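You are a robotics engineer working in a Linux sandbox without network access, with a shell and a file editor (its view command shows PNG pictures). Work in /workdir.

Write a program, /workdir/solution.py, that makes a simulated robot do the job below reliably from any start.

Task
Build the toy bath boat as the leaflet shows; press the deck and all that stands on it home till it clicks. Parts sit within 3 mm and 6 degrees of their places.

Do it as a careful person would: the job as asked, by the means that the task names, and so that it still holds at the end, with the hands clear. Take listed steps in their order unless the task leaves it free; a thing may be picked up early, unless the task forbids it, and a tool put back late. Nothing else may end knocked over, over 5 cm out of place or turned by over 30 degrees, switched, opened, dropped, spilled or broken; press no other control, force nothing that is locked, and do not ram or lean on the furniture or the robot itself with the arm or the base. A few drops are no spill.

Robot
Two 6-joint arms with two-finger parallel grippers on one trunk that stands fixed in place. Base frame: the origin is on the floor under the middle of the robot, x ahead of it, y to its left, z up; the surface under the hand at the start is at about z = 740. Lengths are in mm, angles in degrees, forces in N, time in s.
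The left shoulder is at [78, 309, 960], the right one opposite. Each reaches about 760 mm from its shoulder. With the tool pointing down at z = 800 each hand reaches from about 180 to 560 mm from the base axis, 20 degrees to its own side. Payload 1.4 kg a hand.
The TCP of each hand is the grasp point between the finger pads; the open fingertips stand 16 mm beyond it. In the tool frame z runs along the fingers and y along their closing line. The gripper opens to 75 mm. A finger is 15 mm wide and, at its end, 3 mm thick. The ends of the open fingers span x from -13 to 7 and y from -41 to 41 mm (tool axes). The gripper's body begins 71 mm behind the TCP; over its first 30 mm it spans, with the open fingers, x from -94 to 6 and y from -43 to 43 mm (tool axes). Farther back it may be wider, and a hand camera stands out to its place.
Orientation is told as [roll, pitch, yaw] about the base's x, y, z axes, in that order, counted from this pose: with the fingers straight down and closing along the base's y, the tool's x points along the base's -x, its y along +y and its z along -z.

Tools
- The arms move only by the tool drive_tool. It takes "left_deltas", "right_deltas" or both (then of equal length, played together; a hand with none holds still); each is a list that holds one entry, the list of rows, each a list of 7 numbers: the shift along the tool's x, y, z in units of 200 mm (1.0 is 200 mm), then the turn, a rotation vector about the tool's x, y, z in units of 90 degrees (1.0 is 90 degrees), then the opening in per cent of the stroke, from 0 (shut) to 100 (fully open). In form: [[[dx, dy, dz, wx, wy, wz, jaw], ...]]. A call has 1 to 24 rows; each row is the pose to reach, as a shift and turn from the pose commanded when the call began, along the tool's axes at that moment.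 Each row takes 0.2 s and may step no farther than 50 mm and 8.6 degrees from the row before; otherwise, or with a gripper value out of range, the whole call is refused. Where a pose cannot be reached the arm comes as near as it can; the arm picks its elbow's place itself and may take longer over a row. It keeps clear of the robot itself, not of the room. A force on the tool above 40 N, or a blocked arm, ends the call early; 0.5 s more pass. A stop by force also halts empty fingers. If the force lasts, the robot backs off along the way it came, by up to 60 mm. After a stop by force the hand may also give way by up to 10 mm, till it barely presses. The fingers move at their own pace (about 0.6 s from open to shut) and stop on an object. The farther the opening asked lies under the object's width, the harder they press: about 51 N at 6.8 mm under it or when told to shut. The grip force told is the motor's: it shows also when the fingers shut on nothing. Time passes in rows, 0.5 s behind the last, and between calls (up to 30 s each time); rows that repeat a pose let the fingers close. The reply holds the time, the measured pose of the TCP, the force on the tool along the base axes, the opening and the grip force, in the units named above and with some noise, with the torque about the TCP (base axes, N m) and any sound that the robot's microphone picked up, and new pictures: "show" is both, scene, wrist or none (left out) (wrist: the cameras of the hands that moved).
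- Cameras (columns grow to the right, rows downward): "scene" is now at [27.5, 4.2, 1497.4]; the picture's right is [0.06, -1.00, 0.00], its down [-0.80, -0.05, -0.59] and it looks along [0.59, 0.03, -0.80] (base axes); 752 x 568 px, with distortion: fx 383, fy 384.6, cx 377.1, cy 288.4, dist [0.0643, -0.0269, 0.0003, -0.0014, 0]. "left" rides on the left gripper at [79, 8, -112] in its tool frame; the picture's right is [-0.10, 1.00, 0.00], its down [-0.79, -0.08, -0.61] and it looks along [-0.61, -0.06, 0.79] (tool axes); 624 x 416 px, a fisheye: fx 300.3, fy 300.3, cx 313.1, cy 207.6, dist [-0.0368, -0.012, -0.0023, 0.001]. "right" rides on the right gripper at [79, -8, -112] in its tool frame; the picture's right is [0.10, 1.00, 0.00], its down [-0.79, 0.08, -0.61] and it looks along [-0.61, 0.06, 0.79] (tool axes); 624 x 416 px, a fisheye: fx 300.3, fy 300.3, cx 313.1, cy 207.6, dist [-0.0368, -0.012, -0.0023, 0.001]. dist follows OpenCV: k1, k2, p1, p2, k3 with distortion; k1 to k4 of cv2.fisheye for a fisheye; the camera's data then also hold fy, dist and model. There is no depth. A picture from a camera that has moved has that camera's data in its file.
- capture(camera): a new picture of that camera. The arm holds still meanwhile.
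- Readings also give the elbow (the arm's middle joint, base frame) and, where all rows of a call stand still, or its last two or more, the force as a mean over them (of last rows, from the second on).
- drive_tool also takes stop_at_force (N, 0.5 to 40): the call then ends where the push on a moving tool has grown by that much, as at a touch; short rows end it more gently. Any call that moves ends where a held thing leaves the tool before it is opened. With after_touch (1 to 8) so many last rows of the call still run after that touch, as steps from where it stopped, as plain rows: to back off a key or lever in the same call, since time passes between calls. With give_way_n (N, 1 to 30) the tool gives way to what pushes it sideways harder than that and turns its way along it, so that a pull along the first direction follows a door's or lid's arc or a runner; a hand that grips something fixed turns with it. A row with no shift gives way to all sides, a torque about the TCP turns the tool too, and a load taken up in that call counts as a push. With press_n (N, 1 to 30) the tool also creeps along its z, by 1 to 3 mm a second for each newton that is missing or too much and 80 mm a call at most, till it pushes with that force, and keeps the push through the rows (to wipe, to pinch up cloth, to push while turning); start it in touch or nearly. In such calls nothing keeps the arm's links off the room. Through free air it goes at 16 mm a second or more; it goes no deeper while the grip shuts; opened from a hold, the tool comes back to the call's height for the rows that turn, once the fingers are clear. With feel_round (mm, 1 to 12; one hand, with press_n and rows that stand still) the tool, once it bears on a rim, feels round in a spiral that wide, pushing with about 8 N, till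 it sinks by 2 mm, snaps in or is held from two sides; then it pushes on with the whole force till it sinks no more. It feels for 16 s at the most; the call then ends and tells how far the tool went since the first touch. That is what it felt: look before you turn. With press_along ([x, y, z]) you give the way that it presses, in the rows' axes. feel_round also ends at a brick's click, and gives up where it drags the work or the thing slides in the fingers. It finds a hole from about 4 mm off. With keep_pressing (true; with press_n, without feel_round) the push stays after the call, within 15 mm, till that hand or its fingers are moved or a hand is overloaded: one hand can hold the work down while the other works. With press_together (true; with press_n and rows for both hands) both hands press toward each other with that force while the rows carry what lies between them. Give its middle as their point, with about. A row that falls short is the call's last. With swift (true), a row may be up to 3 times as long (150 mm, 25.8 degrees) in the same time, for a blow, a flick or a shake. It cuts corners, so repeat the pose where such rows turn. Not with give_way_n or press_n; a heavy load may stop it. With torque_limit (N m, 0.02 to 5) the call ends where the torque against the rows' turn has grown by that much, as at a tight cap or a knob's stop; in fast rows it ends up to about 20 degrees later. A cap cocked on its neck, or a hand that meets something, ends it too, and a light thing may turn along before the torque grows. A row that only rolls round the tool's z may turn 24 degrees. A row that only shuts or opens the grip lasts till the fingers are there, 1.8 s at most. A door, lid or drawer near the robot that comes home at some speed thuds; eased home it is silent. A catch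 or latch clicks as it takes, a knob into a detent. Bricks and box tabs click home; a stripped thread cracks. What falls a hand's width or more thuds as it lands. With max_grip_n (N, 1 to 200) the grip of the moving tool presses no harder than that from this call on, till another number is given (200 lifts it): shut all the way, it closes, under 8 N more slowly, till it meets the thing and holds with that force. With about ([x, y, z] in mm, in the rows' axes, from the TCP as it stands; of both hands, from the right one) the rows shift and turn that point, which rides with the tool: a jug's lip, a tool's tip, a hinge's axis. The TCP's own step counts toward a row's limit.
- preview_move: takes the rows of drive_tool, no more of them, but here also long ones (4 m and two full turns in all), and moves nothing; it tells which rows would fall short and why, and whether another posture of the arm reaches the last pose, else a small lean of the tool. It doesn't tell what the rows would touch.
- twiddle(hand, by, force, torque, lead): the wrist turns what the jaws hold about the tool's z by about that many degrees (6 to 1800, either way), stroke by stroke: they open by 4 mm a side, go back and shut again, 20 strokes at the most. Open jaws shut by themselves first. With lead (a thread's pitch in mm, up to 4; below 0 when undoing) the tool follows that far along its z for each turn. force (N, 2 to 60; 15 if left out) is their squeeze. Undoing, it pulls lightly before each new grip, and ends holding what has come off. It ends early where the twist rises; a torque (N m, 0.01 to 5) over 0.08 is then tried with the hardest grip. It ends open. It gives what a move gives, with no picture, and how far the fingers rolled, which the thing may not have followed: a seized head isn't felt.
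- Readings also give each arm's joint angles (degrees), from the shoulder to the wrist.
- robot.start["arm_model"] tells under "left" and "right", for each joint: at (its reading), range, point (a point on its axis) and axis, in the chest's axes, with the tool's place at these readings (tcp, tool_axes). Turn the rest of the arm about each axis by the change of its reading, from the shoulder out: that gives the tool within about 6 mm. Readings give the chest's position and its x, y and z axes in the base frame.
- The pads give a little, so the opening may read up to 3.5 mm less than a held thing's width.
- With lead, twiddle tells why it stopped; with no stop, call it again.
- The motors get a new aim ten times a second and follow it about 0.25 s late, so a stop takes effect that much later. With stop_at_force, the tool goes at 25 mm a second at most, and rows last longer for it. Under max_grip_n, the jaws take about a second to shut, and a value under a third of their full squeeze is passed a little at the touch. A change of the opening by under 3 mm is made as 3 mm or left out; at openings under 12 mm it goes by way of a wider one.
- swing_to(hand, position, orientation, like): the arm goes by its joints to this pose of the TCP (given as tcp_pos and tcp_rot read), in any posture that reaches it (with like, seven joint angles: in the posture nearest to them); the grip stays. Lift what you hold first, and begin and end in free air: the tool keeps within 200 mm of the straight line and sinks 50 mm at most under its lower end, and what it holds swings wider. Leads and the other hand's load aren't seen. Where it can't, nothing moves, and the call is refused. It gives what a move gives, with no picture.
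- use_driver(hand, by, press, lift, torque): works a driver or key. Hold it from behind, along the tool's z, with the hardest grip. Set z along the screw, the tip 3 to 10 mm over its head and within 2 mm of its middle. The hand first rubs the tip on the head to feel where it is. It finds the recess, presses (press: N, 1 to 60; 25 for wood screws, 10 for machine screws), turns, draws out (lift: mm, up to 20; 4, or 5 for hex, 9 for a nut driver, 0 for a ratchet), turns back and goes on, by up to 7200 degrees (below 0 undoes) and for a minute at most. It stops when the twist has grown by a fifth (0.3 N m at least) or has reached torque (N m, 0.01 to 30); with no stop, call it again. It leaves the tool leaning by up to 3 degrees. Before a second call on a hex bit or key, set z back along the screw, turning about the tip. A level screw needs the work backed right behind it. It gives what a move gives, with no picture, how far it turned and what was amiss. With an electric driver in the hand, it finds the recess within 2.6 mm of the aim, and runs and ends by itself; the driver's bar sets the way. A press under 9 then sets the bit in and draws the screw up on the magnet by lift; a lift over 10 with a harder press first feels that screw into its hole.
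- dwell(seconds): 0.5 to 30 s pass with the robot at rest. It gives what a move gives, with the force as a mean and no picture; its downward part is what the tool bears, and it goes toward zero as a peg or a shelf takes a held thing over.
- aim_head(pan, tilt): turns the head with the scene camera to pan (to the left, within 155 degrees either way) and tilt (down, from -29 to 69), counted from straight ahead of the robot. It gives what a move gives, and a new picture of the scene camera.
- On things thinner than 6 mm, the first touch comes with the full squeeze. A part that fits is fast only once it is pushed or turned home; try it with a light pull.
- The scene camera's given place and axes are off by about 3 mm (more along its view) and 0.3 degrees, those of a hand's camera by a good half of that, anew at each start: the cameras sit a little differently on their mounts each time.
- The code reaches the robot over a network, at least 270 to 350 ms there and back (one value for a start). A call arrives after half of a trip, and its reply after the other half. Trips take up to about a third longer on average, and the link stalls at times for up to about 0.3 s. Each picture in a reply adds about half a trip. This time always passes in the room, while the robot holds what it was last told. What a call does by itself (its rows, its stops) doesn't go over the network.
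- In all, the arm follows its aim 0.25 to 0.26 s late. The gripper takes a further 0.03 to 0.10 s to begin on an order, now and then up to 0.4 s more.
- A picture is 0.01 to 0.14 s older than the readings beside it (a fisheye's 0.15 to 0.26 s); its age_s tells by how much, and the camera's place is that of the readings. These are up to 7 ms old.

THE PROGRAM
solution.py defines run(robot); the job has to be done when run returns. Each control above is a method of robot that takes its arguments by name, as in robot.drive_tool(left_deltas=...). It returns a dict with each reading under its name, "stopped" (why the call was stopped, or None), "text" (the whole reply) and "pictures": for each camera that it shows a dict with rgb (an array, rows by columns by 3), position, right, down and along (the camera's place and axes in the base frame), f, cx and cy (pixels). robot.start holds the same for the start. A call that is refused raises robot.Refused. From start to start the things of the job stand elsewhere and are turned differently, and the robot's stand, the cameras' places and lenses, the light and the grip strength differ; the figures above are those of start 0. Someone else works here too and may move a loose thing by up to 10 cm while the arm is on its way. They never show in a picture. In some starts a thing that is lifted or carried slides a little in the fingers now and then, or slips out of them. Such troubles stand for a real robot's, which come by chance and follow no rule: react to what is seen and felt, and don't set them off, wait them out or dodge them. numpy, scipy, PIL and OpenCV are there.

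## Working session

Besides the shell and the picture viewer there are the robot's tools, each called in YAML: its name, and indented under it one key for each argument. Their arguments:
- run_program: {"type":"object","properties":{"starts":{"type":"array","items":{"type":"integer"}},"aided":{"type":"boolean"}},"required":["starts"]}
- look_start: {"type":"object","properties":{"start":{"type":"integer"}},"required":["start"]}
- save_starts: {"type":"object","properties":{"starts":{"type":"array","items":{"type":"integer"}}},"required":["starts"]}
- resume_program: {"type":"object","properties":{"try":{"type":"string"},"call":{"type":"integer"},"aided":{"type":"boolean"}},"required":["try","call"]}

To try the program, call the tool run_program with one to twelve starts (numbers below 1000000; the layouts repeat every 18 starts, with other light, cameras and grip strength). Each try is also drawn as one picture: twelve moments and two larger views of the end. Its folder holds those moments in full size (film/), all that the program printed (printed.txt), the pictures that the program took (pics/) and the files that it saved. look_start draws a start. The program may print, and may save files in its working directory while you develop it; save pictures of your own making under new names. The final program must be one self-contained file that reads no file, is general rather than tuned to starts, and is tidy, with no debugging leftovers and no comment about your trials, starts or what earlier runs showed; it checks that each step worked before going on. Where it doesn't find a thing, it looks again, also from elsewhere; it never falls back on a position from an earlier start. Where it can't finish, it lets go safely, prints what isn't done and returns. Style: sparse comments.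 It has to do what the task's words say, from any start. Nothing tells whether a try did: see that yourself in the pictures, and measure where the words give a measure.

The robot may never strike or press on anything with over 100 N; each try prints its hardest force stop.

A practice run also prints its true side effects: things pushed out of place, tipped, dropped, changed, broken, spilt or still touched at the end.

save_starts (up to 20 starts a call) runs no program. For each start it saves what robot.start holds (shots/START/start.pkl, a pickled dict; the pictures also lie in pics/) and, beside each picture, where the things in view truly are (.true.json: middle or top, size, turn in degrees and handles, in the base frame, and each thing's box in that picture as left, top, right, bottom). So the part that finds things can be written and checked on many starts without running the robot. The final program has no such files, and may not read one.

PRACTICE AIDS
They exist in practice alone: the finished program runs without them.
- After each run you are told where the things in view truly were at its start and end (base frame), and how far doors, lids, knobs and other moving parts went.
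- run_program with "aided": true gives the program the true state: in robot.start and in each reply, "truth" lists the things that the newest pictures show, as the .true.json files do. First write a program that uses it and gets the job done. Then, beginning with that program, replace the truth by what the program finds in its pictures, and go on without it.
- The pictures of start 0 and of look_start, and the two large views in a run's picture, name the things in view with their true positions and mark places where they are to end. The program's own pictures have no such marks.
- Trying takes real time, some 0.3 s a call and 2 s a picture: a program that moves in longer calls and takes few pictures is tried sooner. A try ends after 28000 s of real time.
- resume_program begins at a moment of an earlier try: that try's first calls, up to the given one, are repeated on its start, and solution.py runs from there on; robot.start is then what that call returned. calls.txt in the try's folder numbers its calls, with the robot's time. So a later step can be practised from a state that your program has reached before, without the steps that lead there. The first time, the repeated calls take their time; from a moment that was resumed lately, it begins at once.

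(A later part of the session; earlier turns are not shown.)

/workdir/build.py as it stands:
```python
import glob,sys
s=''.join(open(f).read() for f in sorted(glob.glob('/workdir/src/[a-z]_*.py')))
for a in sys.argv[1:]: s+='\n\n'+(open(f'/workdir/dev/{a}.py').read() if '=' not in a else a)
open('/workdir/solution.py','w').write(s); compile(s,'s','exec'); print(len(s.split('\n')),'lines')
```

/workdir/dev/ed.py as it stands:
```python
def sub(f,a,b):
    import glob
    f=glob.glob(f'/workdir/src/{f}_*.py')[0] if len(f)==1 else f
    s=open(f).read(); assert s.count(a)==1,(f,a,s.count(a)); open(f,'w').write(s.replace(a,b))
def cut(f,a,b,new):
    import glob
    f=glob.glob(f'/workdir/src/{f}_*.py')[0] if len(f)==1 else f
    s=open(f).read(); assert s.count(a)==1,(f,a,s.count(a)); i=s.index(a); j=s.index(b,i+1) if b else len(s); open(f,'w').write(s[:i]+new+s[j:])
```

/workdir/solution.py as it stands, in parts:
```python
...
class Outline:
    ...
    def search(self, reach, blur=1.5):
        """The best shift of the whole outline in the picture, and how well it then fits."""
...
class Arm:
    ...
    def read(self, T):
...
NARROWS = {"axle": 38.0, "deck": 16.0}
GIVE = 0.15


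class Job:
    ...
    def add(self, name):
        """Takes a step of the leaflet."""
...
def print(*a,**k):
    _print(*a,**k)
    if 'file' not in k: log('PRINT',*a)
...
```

```bash
cd /workdir && cat src/c_vision.py src/f_find.py
```

```text
# ---------------------------------------------------------------- fitting shapes to pictures

def _contrasts():
    """For each pair of paints, the mix of channels that steps by one between them and minds shading least."""
    colours = np.array(list(COLOURS.values()))
    table = np.zeros((len(colours), len(colours), 3))
    for i, a in enumerate(colours):
        for j, b in enumerate(colours):
            d = a - b if np.abs(a - b).max() > 0.05 else 0.3 * a
            w = np.linalg.solve(0.004 * np.eye(3) + 0.06 * (np.outer(a, a) + np.outer(b, b)), d)
            table[i, j] = w / (w @ d)
    return table


CONTRASTS = _contrasts()
NEUTRAL = np.array([np.ptp(c) < 0.1 for c in COLOURS.values()])
STEEL, WHITE, BLACK, FINGER = (PAINTS.index(p) for p in ("steel", "white", "black", "finger"))
SEEN = 0.33


class Belief:
    """One Gaussian over all that is uncertain: the errors of arms and cameras and the poses of the parts."""

    def __init__(self):
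        self.x, self.P = np.zeros(0), np.zeros((0, 0))

    def grow(self, cov):
        n, k = len(self.x), len(cov)
        self.x, self.P = np.pad(self.x, (0, k)), np.pad(self.P, (0, k))
        self.P[n:, n:] = cov
        return slice(n, n + k)

    def fade(self, slots, keep, cov):
        self.x[slots] *= keep
        self.P[slots] *= keep
        self.P[:, slots] *= keep
        self.P[slots, slots] += cov

    def links(self, frames):
        G = np.zeros((6 * len(frames), len(self.x)))
        for k, frame in enumerate(frames):
            G[6 * k:6 * k + 6, frame.slots] = frame.gain
        return G

    def effect(self, frame, point):
        """How the belief shifts and turns, in the base's axes, a point that rides with a frame."""
        G = np.zeros((6, len(self.x)))
        for link in frame.chain():
            if link.belief:
                R = link.parent.world()[:3, :3] if link.parent else np.eye(3)
                G[:, link.slots] += lever(point - link.world()[:3, 3]) @ np.kron(np.eye(2), R) @ link.gain
        return G

    def tie(self, frame, T, cov):
        """Takes in that a frame lies at T in the base frame, within cov."""
        G = self.effect(frame, T[:3, 3])
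        gain = self.P @ G.T @ np.linalg.inv(G @ self.P @ G.T + cov)
        self.x, self.P = self.x + gain @ gap(T, frame.world()), self.P - gain @ G @ self.P

    def doubt(self, view, body):
        """By how many pixels a body may lie off its expected place in a view (one standard deviation)."""
        middle, eye = apply(body.frame.world(), body.shape.middle), view.frame.world()
        G = view.lens.slope(apply(inv(eye), middle)) @ eye[:3, :3].T @ (self.effect(body.frame, middle) - self.effect(view.frame, middle))[:3]
        return np.sqrt(np.linalg.eigvalsh(G @ self.P @ G.T)[-1])

    def adjust(self, outlines, scale, prior, rounds=2):
        """Moves the mean from the prior one so that the matched edges fit; returns the covariance that goes with it."""
        frames = list({id(f): f for o in outlines for f in o.body.frame.chain() + o.view.frame.chain() if f.belief}.values())
        if not frames:
            return self.P
        G = self.links(frames)
        PG = self.P @ G.T
        for _ in range(rounds):
            H, g = equations(outlines, frames, scale)
            gain = PG @ np.linalg.inv(np.eye(len(g)) + H @ G @ PG)
            self.x = prior + gain @ (H @ G @ (self.x - prior) - g)
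        P = self.P - gain @ H @ PG.T
        return (P + P.T) / 2

    def fit(self, pairs, others=(), reaches=(6, 3, 2), prior=None):
        """Fits the edges of (view, body) pairs from coarse to fine."""
        prior = self.x.copy() if prior is None else prior
        bodies = list({id(b): b for b in [body for _, body in pairs] + list(others)}.values())
        for reach in reaches:
            outlines = [Outline(view, body, bodies) for view, body in pairs]
            for scale in (0.7, 0.4):
                P = self.adjust([outline.match(reach) for outline in outlines], scale * reach, prior)
        return outlines, P

    def slide(self, shifts, prior):
        """Moves the mean so that each (outline, shift) shifts that far in its picture."""
        for outline, shift in shifts:
            outline.found = outline.view.project(outline.place()) + shift
            outline.weight = np.full(len(outline.points), min(3.0, 60.0 / len(outline.points)))
        widest = max(np.linalg.norm(shift) for _, shift in shifts)
        for scale in (2 + widest, 2 + widest / 3, 3):
            self.adjust([outline for outline, _ in shifts], scale, prior)


class Frame:
    """A pose in its parent's axes: a base pose, nudged by its share of the belief."""

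    def __init__(self, base, parent=None, belief=None, slots=None):
        self.base, self.parent, self.belief, self.slots, self.gain = base, parent, belief, slots, np.eye(6)
        self._known = None

    @property
    def T(self):
        if not self.belief:
            return self.base
        d = self.gain @ self.belief.x[self.slots]
        key = d.tobytes() + self.base.tobytes()
        if not self._known or self._known[0] != key:
            self._known = key, nudge(self.base, d)
        return self._known[1]

    def world(self):
        return self.T if self.parent is None else self.parent.world() @ self.T

    def chain(self):
        return [self] + (self.parent.chain() if self.parent else [])

    def reset(self, T, cov, parent=None):
        self.base, self.parent = T, parent
        self.belief.fade(self.slots, 0.0, cov)

    def loosen(self, cov):
        self.belief.fade(self.slots, 1.0, cov)

    def cov(self):
        return self.gain @ self.belief.P[self.slots, self.slots] @ self.gain.T


class Body:
    def __init__(self, shape, frame):
        self.shape, self.frame = shape, frame


class View:
    def __init__(self, picture, frame, blockers=()):
        self.lens, self.frame, self.blockers = Lens(picture), frame, list(blockers)
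        rgb = picture["rgb"].astype(np.float32)
        self.size = np.array(rgb.shape[1::-1])
        self.image = cv2.GaussianBlur(rgb / self._table_colour(rgb), (0, 0), 0.6)
        self._slopes = {}

    def _table_colour(self, rgb):
        uv = np.stack(np.meshgrid(np.arange(4, self.size[0], 8), np.arange(4, self.size[1], 8)), -1).reshape(-1, 2)
        X = self.on_level(uv, TABLE)
        good = (np.abs(X[:, 0] - 480) < 280) & (np.abs(X[:, 1]) < 520) & self.shows(uv)
        good &= np.isinf(self.cast(self.blockers, uv)[0])
        pixels = rgb[uv[:, 1], uv[:, 0]][good if good.sum() > 60 else slice(None)]
        grey = pixels[np.ptp(pixels, axis=1) < 0.22 * pixels.max(1)]
        return np.median(grey if len(grey) > 30 else pixels, axis=0) + np.float32(1e-3)

    def project(self, X):
        return self.lens.project(apply(inv(self.frame.world()), X))

    def shows(self, uv, margin=3):
        inside = (uv > margin).all(-1) & (uv < self.size - 1 - margin).all(-1)
        return inside & (np.linalg.norm(uv - self.lens.c, axis=-1) < 300 - margin if self.lens.fisheye else True)

    def on_level(self, uv, z):
        T = self.frame.world()
        rays = self.lens.rays(uv) @ T[:3, :3].T
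        return T[:3, 3] + rays * ((z - T[2, 3]) / np.minimum(rays[..., 2], -1e-3))[..., None]

    def cast(self, bodies, uv):
        rays, eye = self.lens.rays(uv), self.frame.world()
        depth, paint, normal = np.full(len(uv), np.inf), np.zeros(len(uv), int), np.tile(UP, (len(uv), 1))
        for body in bodies:
            world = body.frame.world()
            T = inv(world) @ eye
            d, p, n = body.shape.cast(T[:3, 3], rays @ T[:3, :3].T)
            nearer = d < depth
            depth[nearer], paint[nearer], normal[nearer] = d[nearer], p[nearer], n[nearer] @ world[:3, :3].T
        return depth, paint, normal

    def slopes(self, blur):
        if blur not in self._slopes:
            image = cv2.GaussianBlur(self.image, (0, 0), blur)
            gain = 2.5 * np.hypot(blur, 1.0) / 8
            self._slopes[blur] = np.concatenate([cv2.Sobel(image, -1, 1, 0), cv2.Sobel(image, -1, 0, 1)], -1) * gain
        return self._slopes[blur]


class Outline:
    """The edges of a body that a view should show, and where the picture has them."""

    def __init__(self, view, body, others=(), spacing=3.0):
        self.view, self.body = view, body
        shape, lens = body.shape, view.lens
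        T = inv(view.frame.world()) @ body.frame.world()
        sight = unit(shape.points - inv(T)[:3, 3])
        facing = (shape.faces * sight[:, None]).sum(2) < 0
        index = np.flatnonzero((facing[:, 0] != facing[:, 1]) | (facing.all(1) & shape.sharp))
        X = apply(T, shape.points[index])
        uv = lens.project(X)
        tangent = lens.project(X + 0.1 * shape.tangents[index] @ T[:3, :3].T) - uv
        normal = unit(tangent) @ [[0, 1], [-1, 0]]
        outward = lens.project(X + 0.1 * shape.faces[index].sum(1) @ T[:3, :3].T) - uv
        normal *= np.where((normal * outward).sum(1) < 0, -1, 1)[:, None]
        bodies = [body] + [b for b in view.blockers + list(others) if b is not body]
        keep = np.flatnonzero(view.shows(uv, 5) & (X[:, 2] > 0) & (np.linalg.norm(tangent, axis=1) > 0.02 * lens.f[0] / np.linalg.norm(X, axis=1)))
        far = np.linalg.norm(X[keep], axis=1)
        keep = keep[view.cast(bodies, uv[keep])[0] > far - 0.4]
        cells = np.c_[np.floor(uv[keep] / spacing), np.round(normal[keep] * 1.2)]
        keep = keep[np.unique(cells, axis=0, return_index=True)[1]]
        index, X, uv, normal = index[keep], X[keep], uv[keep], normal[keep]
        steps = np.array([-2.2, -0.5, 0.5, 2.2]) if lens.fisheye else np.array([-0.9, -0.3, 0.3, 0.9])
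        depth, paint, faces = view.cast(bodies, (uv[:, None] + normal[:, None] * steps[:, None]).reshape(-1, 2))
        depth, paint, faces = depth.reshape(-1, 4), paint.reshape(-1, 4), faces.reshape(-1, 4, 3)
        inner, outer = paint[:, 1], paint[:, 2]
        same = inner == outer
        rise = faces[:, 1, 2] - faces[:, 2, 2]
        good = (paint[:, 0] == inner) & (paint[:, 3] == outer) & (~same | (np.abs(rise) > 0.6))
        good &= (outer != FINGER) | (inner == FINGER) | (depth[:, 2] > np.linalg.norm(X, axis=1))
        good &= ~(np.isin(inner, (BLACK, FINGER)) & np.isin(outer, (BLACK, FINGER)))
        # The sides of steel mirror what is round them.
        good &= (inner != STEEL) | (faces[:, 1, 2] > 0.6) | NEUTRAL[outer]
        mix = CONTRASTS[inner, outer] * np.where(same, np.sign(rise), 1)[:, None]
        # White may be darker than the table on its sides, and anywhere under the hand.
        shaded = (faces[:, 1, 2] < 0.6) | (np.linalg.norm(X, axis=1) < 165)
        either = ((inner == STEEL) | (inner == WHITE) & shaded & (outer == 0)) & NEUTRAL[outer]
        trust = np.where(same | either, 0.4, 1.0)
        self.index, self.normal, self.mix = index[good], normal[good], mix[good]
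        self.either, self.trust, self.inner, self.outer = either[good], trust[good], inner[good], outer[good]
        self.points = shape.points[self.index]
        self.found, self.weight = uv[good], np.zeros(good.sum())

    def place(self):
        return apply(self.body.frame.world(), self.points)

    def errors(self):
        return ((self.view.project(self.place()) - self.found) * self.normal).sum(1)

    def match(self, reach):
        """Looks along each edge's normal for the step in colour that it should make."""
        if not len(self.points):
            return self
        uv = self.view.project(self.place())
        t = np.arange(-reach - 1.5, reach + 1.6, 0.5)
        side = self.normal @ [[0, 1], [-1, 0]]
        profile = 0
        for s in (-1.0, 0.0, 1.0):
            at = ((uv + s * side)[:, None] + self.normal[:, None] * t[:, None]).astype(np.float32)
            profile = profile + cv2.remap(self.view.image, at, None, cv2.INTER_LINEAR, borderMode=cv2.BORDER_REPLICATE)
        signal = (profile * self.mix[:, None]).sum(2) / 3
        step, t = signal[:, :-4] - signal[:, 4:], t[2:-2]
        step = np.where(self.either[:, None], np.abs(step), step)
        peaks = (step[:, 1:-1] >= step[:, :-2]) & (step[:, 1:-1] > step[:, 2:])
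        merit = np.where(peaks, np.minimum(step[:, 1:-1], 0.7) * np.exp(-0.7 * (t[1:-1] / reach) ** 2), -1)
        best, rows = merit.argmax(1) + 1, np.arange(len(uv))
        a, b, c = step[rows, best - 1], step[rows, best], step[rows, best + 1]
        offset = t[best] + 0.25 * np.clip((a - c) / np.minimum(a - 2 * b + c, -1e-9), -1, 1)
        self.found = uv + self.normal * offset[:, None]
        self.weight = self.trust * np.clip((b - 0.06) / 0.22, 0, 1) * (merit.max(1) > 0)
        return self

    def support(self, tolerance=1.0):
        """The share of the expected edges that the picture has."""
        if len(self.points) < 4:
            return 0.0
        return (self.weight * (np.abs(self.errors()) < tolerance)).sum() / self.trust.sum()

    def search(self, reach, blur=1.5):
        """The best shift of the whole outline in the picture, and how well it then fits."""
        if len(self.points) < 4:
            return np.zeros(2), 0.0
        stride = 2 if blur >= 1.5 else 1
        reach = int(np.ceil(reach / stride)) * stride
        slopes = cv2.copyMakeBorder(self.view.slopes(blur), reach, reach, reach, reach, cv2.BORDER_CONSTANT)
        uv = np.clip(np.round(self.view.project(self.place())).astype(int), 0, self.view.size - 1)
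        mixes = -(self.normal[:, :, None] * self.mix[:, None]).reshape(-1, 6).astype(np.float32)
        total = 0
        for (u, v), mix, either, trust in zip(uv, mixes, self.either, self.trust):
            step = slopes[v:v + 2 * reach + 1:stride, u:u + 2 * reach + 1:stride] @ mix
            total = total + trust * np.clip(np.abs(step) if either else step, -0.3, 0.6)
        v, u = np.unravel_index(total.argmax(), total.shape)
        return np.array([u, v]) * stride - reach, total.max() / self.trust.sum() / 0.6


def equations(outlines, frames, scale):
    """Normal equations of the edge errors for nudges of the frames."""
    H, g = np.zeros((6 * len(frames),) * 2), np.zeros(6 * len(frames))
    for outline in outlines:
        if not len(outline.points):
            continue
        X, eye = outline.place(), outline.view.frame.world()
        local = apply(inv(eye), X)
        error = ((outline.view.lens.project(local) - outline.found) * outline.normal).sum(1)
        pull = (outline.view.lens.slope(local) * outline.normal[:, :, None]).sum(1) @ eye[:3, :3].T
        carriers, viewers = outline.body.frame.chain(), outline.view.frame.chain()
        columns, J = [], []
        for k, frame in enumerate(frames):
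            sign = (frame in carriers) - (frame in viewers)
            if sign:
                R = frame.parent.world()[:3, :3] if frame.parent else np.eye(3)
                J.append(sign * np.c_[pull @ R, np.cross(X - frame.world()[:3, 3], pull) @ R])
                columns += range(6 * k, 6 * k + 6)
        if columns:
            J = np.hstack(J)
            weight = outline.weight / (1 + (error / scale) ** 2) ** 2 / (max(0.7, scale) ** 2 + len(X) / 300)
            H[np.ix_(columns, columns)] += J.T @ (J * weight[:, None])
            g[columns] += J.T @ (weight * error)
    return H, g



# ---------------------------------------------------------------- finding parts

Sighting = collections.namedtuple("Sighting", "score T")
FOUND = 0.3
OPPONENTS = np.array([[1, -1, 0] / np.sqrt(2), [1, 1, -2] / np.sqrt(6)], np.float32).T


def hue_and_saturation(rgb):
    c = rgb @ OPPONENTS
    return np.degrees(np.arctan2(c[..., 1], c[..., 0])), np.linalg.norm(c, axis=-1) / (rgb.mean(-1) + 0.1)


def likeness(relative):
    """For each paint, on faces that look up and on those that don't, how much each pixel is like it, from -1 to 1."""
    hue, saturation = hue_and_saturation(relative)
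    light, grey = relative.mean(-1), ramp(saturation, 0.3, 0.16)
    bright, dark = grey * ramp(light, 1.03, 1.2), ramp(light, 0.8, 0.52)
    maps = {}
    for paint, colour in COLOURS.items():
        own_hue, own_saturation = hue_and_saturation(np.array(colour))
        maps[paint] = [ramp(saturation / (own_saturation + 1e-6), 0.15, 0.6) * ramp(np.abs(wrap(hue - own_hue)), 24, 12)] * 2
    maps["table"] = [grey * ramp(light, 0.4, 0.55) * ramp(light, 1.3, 1.15)] * 2
    maps["white"] = [bright, (bright + grey * ramp(light, 0.5, 0.7)) / 2]
    maps["steel"] = [0.65 * grey * ramp(light, 0.75, 0.95), grey * ramp(light, 0.95, 0.75) * ramp(light, 0.3, 0.45)]
    maps["black"], maps["glass"] = [grey * dark] * 2, [0.5 + dark / 2] * 2
    return [(2 * m - 1).astype(np.float32) for paint in PAINTS for m in maps[paint]]


def grid(centre, stride, half):
    steps = np.arange(-half, half + 1) * stride
    return (np.stack(np.meshgrid(steps, steps), -1) + centre).astype(np.float32)


def sample(image, uv):
    return cv2.remap(image.astype(np.float32), uv, None, cv2.INTER_LINEAR)


def beside(template, stride):
    """How many pixels each cell of a template lies outside its shape."""
    return cv2.distanceTransform((template < 0).astype(np.uint8), cv2.DIST_L2, 3) * stride


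class Finder:
    """Finds a part in what the known ones leave unexplained of a picture: first by its colours, then by its edges."""

    def __init__(self, view, known, kind, shape):
        self.view, self.known, self.kind, self.shape = copy.copy(view), known, kind, shape
        self.view.frame = Frame(view.frame.world())
        uv = np.stack(np.meshgrid(np.arange(0, view.size[0], 2), np.arange(0, view.size[1], 2)), -1).reshape(-1, 2) + 0.5
        X = view.on_level(uv, TABLE)
        depth, paint, _ = view.cast(known, uv)
        self.table = self._mask((X[:, 0] > 205) & (np.hypot(X[:, 0] - 60, np.abs(X[:, 1]) - 300) < 830) & (np.abs(X[:, 1]) < 760), 0)
        self.free = ~self._mask(np.isfinite(view.cast(view.blockers, uv)[0]) | ~view.shows(uv), 4)
        self.relative = view.image / self._bare_table(self.free & self.table & ~self._mask(np.isfinite(depth), 2))
        maps = likeness(self.relative)
        for k in np.unique(paint[np.isfinite(depth)]):
            explained = (np.maximum(maps[2 * k], maps[2 * k + 1]) > -0.7) | (self.relative.mean(-1) < 0.3)
            self.free &= ~(self._mask(paint == k, 2 if view.lens.fisheye else 1) & explained)
        self.maps = [m * self.free for m in maps]

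    def _mask(self, cells, grow):
        mask = cv2.resize(cells.reshape(self.view.size[1] // 2, -1).astype(np.uint8), tuple(self.view.size), interpolation=cv2.INTER_NEAREST)
        return cv2.dilate(mask, np.ones((2 * grow + 1,) * 2, np.uint8)) > 0

    def _bare_table(self, clear):
        """The picture as it would be with nothing on the table: its light, shade and tint."""
        image, clear = self.view.image[::4, ::4], clear[::4, ::4]
        bare = np.ones_like(image)
        for blur, tolerance in ((25, 0.45), (14, 0.25), (8, 0.14)):
            relative = image / bare
            weight = (clear & (np.abs(relative.mean(-1) - 1) < tolerance) & (hue_and_saturation(relative)[1] < 0.13)).astype(np.float32)
            total = cv2.GaussianBlur(image * weight[..., None], (0, 0), blur) + 0.02 * bare
            bare = total / (cv2.GaussianBlur(weight, (0, 0), blur)[..., None] + 0.02)
        return cv2.resize(bare, tuple(self.view.size))

    def _scale(self, X):
        return self.view.lens.f[0] / np.linalg.norm(X - self.view.frame.base[:3, 3]) * (1 if self.view.lens.fisheye else 1.1)

    def _render(self, T, rays):
        """Which of the maps each ray should agree with (-1 beside the shape), and the surface's normal."""
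        eye = inv(T) @ self.view.frame.base
        depth, paint, normal = self.shape.cast(eye[:3, 3], rays.reshape(-1, 3) @ eye[:3, :3].T)
        normal = normal @ T[:3, :3].T
        return np.where(np.isfinite(depth), 2 * paint + (normal[:, 2] < 0.6), -1).reshape(rays.shape[:2]), normal.reshape(rays.shape)

    def _patch(self, T, cells):
        """A grid of pixels round the shape, and its step."""
        middle = apply(T, self.shape.middle)
        radius = self.shape.radius * self._scale(middle)
        stride = max(radius / cells, 0.6)
        return grid(self.view.project(middle), stride, int((1.3 * radius + 6) / stride)), stride

    def _sharp_spots(self):
        """Where the bare table is broken by edges too sharp for shadows."""
        light = cv2.GaussianBlur(self.relative.mean(-1), (0, 0), 0.8)
        slope = np.hypot(cv2.Sobel(light, -1, 1, 0), cv2.Sobel(light, -1, 0, 1)) / 8 / cv2.GaussianBlur(light, (0, 0), 6)
        marks = (slope > 0.04) & (cv2.erode(self.free.astype(np.uint8), np.ones((7, 7), np.uint8)) > 0)
        marks = cv2.morphologyEx(marks.astype(np.uint8), cv2.MORPH_CLOSE, np.ones((9, 9) if self.view.lens.fisheye else (3, 3), np.uint8))
        return cv2.morphologyEx(marks, cv2.MORPH_OPEN, np.ones((3, 3), np.uint8)) > 0

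    def seeds(self):
        """The middles of the patches that have the part's main colour and about its size."""
        paint = self.shape.paints[np.argmax(self.shape.balls[:, 3] * (self.shape.paints != STEEL))]
        marks = (self._sharp_spots() if paint == STEEL else self.maps[2 * paint] > 0.1) & self.table
        _, _, stats, centres = cv2.connectedComponentsWithStats(marks.astype(np.uint8))
        seeds = []
        for (_, _, width, height, area), centre in zip(stats[1:], centres[1:]):
            scale = self._scale(self.view.on_level(centre, TABLE + 10))
            share, span = area / scale ** 2 / self.shape.area, np.hypot(width, height) / scale / (2.4 * self.shape.radius)
            if 0.07 < share < 3.5 and area > 5:
                seeds.append((abs(np.log(share / (1.1 if paint == STEEL else 0.7))) + 1.5 * max(0.0, np.log(span)), centre))
        return [centre for _, centre in sorted(seeds, key=lambda seed: seed[0])[:16]]

    def slide(self, turns, centre, cells, play):
        """For each way of lying, the place near a pixel where the shape covers most of its colours; the best first."""
        shape, view = self.shape, self.view
        radius = shape.radius * self._scale(view.on_level(centre, TABLE + 10))
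        stride = max(radius / cells, 0.8)
        half, play = int(1.3 * radius / stride) + 1, int(play * radius / stride) + 2
        rays, window = view.lens.rays(grid(centre, stride, half)), grid(centre, stride, half + play)
        maps = functools.lru_cache(None)(lambda k: sample(cv2.blur(self.maps[k], (int(stride) // 2 * 2 + 1,) * 2), window))
        results = []
        for R in turns:
            level = apply(resting(shape, R, np.zeros(2)), shape.middle)[2]
            template = self._render(resting(shape, R, view.on_level(centre, level)), rays)[0]
            total = sum(cv2.matchTemplate(maps(k), (template == k).astype(np.float32), cv2.TM_CCORR) for k in np.unique(template) if k >= 0)
            if np.ndim(total):
                v, u = np.unravel_index(total.argmax(), total.shape)
                results.append(Sighting(total.max(), resting(shape, R, view.on_level(centre + (np.array([u, v]) - play) * stride, level))))
        return sorted(results, key=lambda sighting: -sighting.score)

    def refine(self, T, reach=0):
        """Fits the edges from a rough pose, and rates the result by them, by its colours and by the bare table round it."""
        probe = Part(self.kind, Belief())
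        probe.shape, belief = self.shape, probe.frame.belief
        probe.lay(T, 4 + reach / 2, 8)
        outline, prior = Outline(self.view, probe, self.known), belief.x.copy()
        if reach and len(outline.points) >= 4:
            belief.slide([(outline, outline.search(reach, 1.0)[0])], prior)
        outline = belief.fit([(self.view, probe)], self.known, (4, 2.5, 2) if self.view.lens.fisheye else (2, 1.5), prior)[0][0]
        uv, stride = self._patch(probe.T, 35)
        template, free = self._render(probe.T, self.view.lens.rays(uv))[0], sample(self.free, uv) > 0.9
        inside, distance = (template >= 0) & free, beside(template, stride)
        rim = (distance > 1.5) & (distance < 3.5 + stride + self._scale(probe.middle)) & free
        shadow = self.kind == "ballast" and any(clearance(self.shape, probe.T, other.shape, other.T, 0) < -2 for other in self.known)
        if inside.sum() <= 0.3 * (template >= 0).sum() or shadow:
            return Sighting(0.0, probe.T)
        fill = sum(sample(self.maps[k], uv)[inside & (template == k)].sum() for k in np.unique(template[inside])) / inside.sum()
        bare = sample(self.maps[0], uv)[rim].sum() / (rim.sum() + 1e-6)
        return Sighting(outline.support(0.7) * ramp(fill, -0.5, 0.5) * (0.25 + 0.75 * ramp(bare, -0.4, 0.8)), probe.T)

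    def on_peg(self, T):
        """Rates a mast on a peg of the board; where its thin shaft hardly shows, its pale foot on the wood does."""
        foot = self.view.project(apply(T, [[(0, 0, z) for z in range(4, 14, 3)]])).astype(np.float32)
        colour = sample(self.relative, foot).mean((0, 1))
        pale = ramp(hue_and_saturation(colour)[1], 0.32, 0.18) * ramp(colour.mean(), 0.5, 0.65)
        return max(self.refine(T, 6), Sighting(1.2 * FOUND * pale, T), key=lambda sighting: sighting.score)

    def identify(self, centre, ways):
        """The poses that the part may have near a pixel."""
        symmetry, turns = KINDS[self.kind].symmetry, []
        for R in ways:
            period = 360 if abs(R[2, 2]) < 0.99 else 360 // symmetry if symmetry else 1
            turns += [rot("z", a) @ R for a in range(0, period, 10)]
        rough, chosen = self.slide(turns, centre, 13, 0.9), []
        for score, T in rough:
            if len(chosen) < 5 and score > 0.75 * rough[0].score and all(apart(self.kind, T, other) > 25 for other in chosen):
                chosen.append(T)
        for spins in ((-8, -4, 0, 4, 8), (-2, -1, 0, 1, 2)):
            closer = [self.slide([rot("z", a) @ T[:3, :3] for a in spins], self.view.project(apply(T, self.shape.middle)), 28, 0.2) for T in chosen]
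            chosen = [found[0].T for found in closer if found]
        return [self.refine(T) for T in chosen] + (self.by_edges(centre, turns) if self.kind == "ballast" else [])

    def by_edges(self, centre, turns):
        """Steel has hardly a colour of its own; its edges tell better how it lies."""
        spot = self.view.on_level(centre, TABLE + 10)
        scale, guesses = self._scale(spot), [resting(self.shape, R, spot) for R in turns]
        guesses.sort(key=lambda T: -Outline(self.view, Body(self.shape, Frame(T)), self.known).search(14 * scale, max(1, round(scale)))[1])
        return [self.refine(T, 14 * scale) for T in guesses[:4]]

    def decide(self, sightings, expected=None):
        """The best of rival poses; one that is turned as expected gives way only to a clearly better one."""
        best = max(sightings, key=lambda sighting: sighting.score, default=Sighting(0.0, None))
        rivals = [best] + [s for s in sightings if s.score > 0.7 * best.score and apart(self.kind, s.T, best.T) > 25
                           and np.linalg.norm(apply(s.T - best.T, self.shape.middle)) < self.shape.radius / 2]
        if len(rivals) < 2:
            return best
        favour = [0.7 if expected is not None and apart(self.kind, rival.T, expected) < 25 else 1.0 for rival in rivals]
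        return rivals[np.argmin(self.misfits(rivals) * favour)]

    def misfits(self, rivals):
        """How badly each pose explains the pixels where the poses differ, under the light that suits it best."""
        uv, stride = self._patch(rivals[0].T, 70)
        rays, seen = self.view.lens.rays(uv), sample(self.relative, uv)
        drawn = [self._render(rival.T, rays) for rival in rivals]
        near = (np.min([beside(template, stride) for template, _ in drawn], 0) < 5) & (sample(self.free, uv) > 0.9)
        plain, models = np.dstack([np.ones(near.shape), (uv - uv.mean((0, 1))) / np.ptp(uv[..., 0])]), []
        for template, normal in drawn:
            terms = [(template // 2 == paint)[..., None] * np.dstack([plain, normal, normal[..., 2] ** 2]) for paint in np.unique(self.shape.paints)]
            terms.append((template < 0)[..., None] * np.dstack([plain, np.exp(-beside(template, stride) / 4)]))
            terms = cv2.GaussianBlur(np.dstack(terms).astype(np.float32), (0, 0), 1.1 / stride)[near]
            models.append(terms @ np.linalg.solve(terms.T @ terms + 0.05 * np.eye(terms.shape[1]), terms.T @ seen[near]))
        weight = np.var(models, 0).sum(1)
        return np.array([((model - seen[near]) ** 2).sum(1) @ weight / rival.score for model, rival in zip(models, rivals)])
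```

```bash
cd /workdir/dev && python - <<'E'
from ed import *
sub('j','GIVE = 0.15\n','# By how many mm the arm seems lower than it is for each newton that it presses with.\nGIVE = 0.15\n')
E
cd .. && python build.py && python - <<'E'
import re,ast,collections
s=open('/workdir/solution.py').read(); t=ast.parse(s)
names=set()
for n in ast.walk(t):
    if isinstance(n,(ast.FunctionDef,ast.ClassDef)): names.add(n.name)
    if isinstance(n,ast.Name) and isinstance(n.ctx,ast.Store): names.add(n.id)
    if isinstance(n,ast.Attribute) and isinstance(n.ctx,ast.Store): names.add(n.attr)
print([n for n in names if len(re.findall(r'\b'+n+r'\b',s))<2])
print([l for l in s.split('\n') if re.search(r'truth|open\(|pickle|spy|debug|TODO',l)])
print(max(map(len,s.split('\n'))))
for l in s.split('\n'):
    if l.strip().startswith('#'): print(l)
E
cp solution.py /tmp/sol_024.py
```

```text
2088 lines
['run', 'owner']
[]
151
# ---------------------------------------------------------------- geometry
# ---------------------------------------------------------------- shapes
# Colours as seen when the table is scaled to (1, 1, 1).
# Each part upright, its origin under its middle (the axle's on its axis), x toward the bow.
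# ---------------------------------------------------------------- fitting shapes to pictures
        # The sides of steel mirror what is round them.
        # White may be darker than the table on its sides, and anywhere under the hand.
# ---------------------------------------------------------------- the arms
# The readings make up for most of the shift that comes with a tilt of the wrist; mm for each degree.
# ---------------------------------------------------------------- the parts and their places
# Points on the pads that may meet a hold, with what they cost; with the pads' very corners, a finger may graze the table.
# A hold: its middle, the line the jaws close along (None round the part's z), its width and what it costs.
# A kind of part: how many turns about z look alike (0: all), its pad point for fitting, and its holds, that for fitting first.
# A step of the leaflet: the part, the step it stands on, its place there, the height at which it first meets that, whether it clicks.
# A grasp: the tool's pose in the part's axes, and the hold it uses.
# ---------------------------------------------------------------- finding parts
# ---------------------------------------------------------------- moving and looking
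                # After a stop only an absolute move tells again which pose is commanded.
# ---------------------------------------------------------------- planning
# A move of one part: the arm, its grasp, how far the jaws open at either end, where the part goes and what that costs.
# A part that is let go leaning this much still comes to stand.
                # The stroke ends before a part that rolls gets to the fingertip.
# ---------------------------------------------------------------- keeping track of the parts
# ---------------------------------------------------------------- the job
# How freely a fitted part lies in its place.
# The heights over their places at which the paddle wheels pass the hull's rim, and the deck passes between them.
# By how many mm the arm seems lower than it is for each newton that it presses with.
        # The deck hides the hull from the hand that carries it, except from the side.
```

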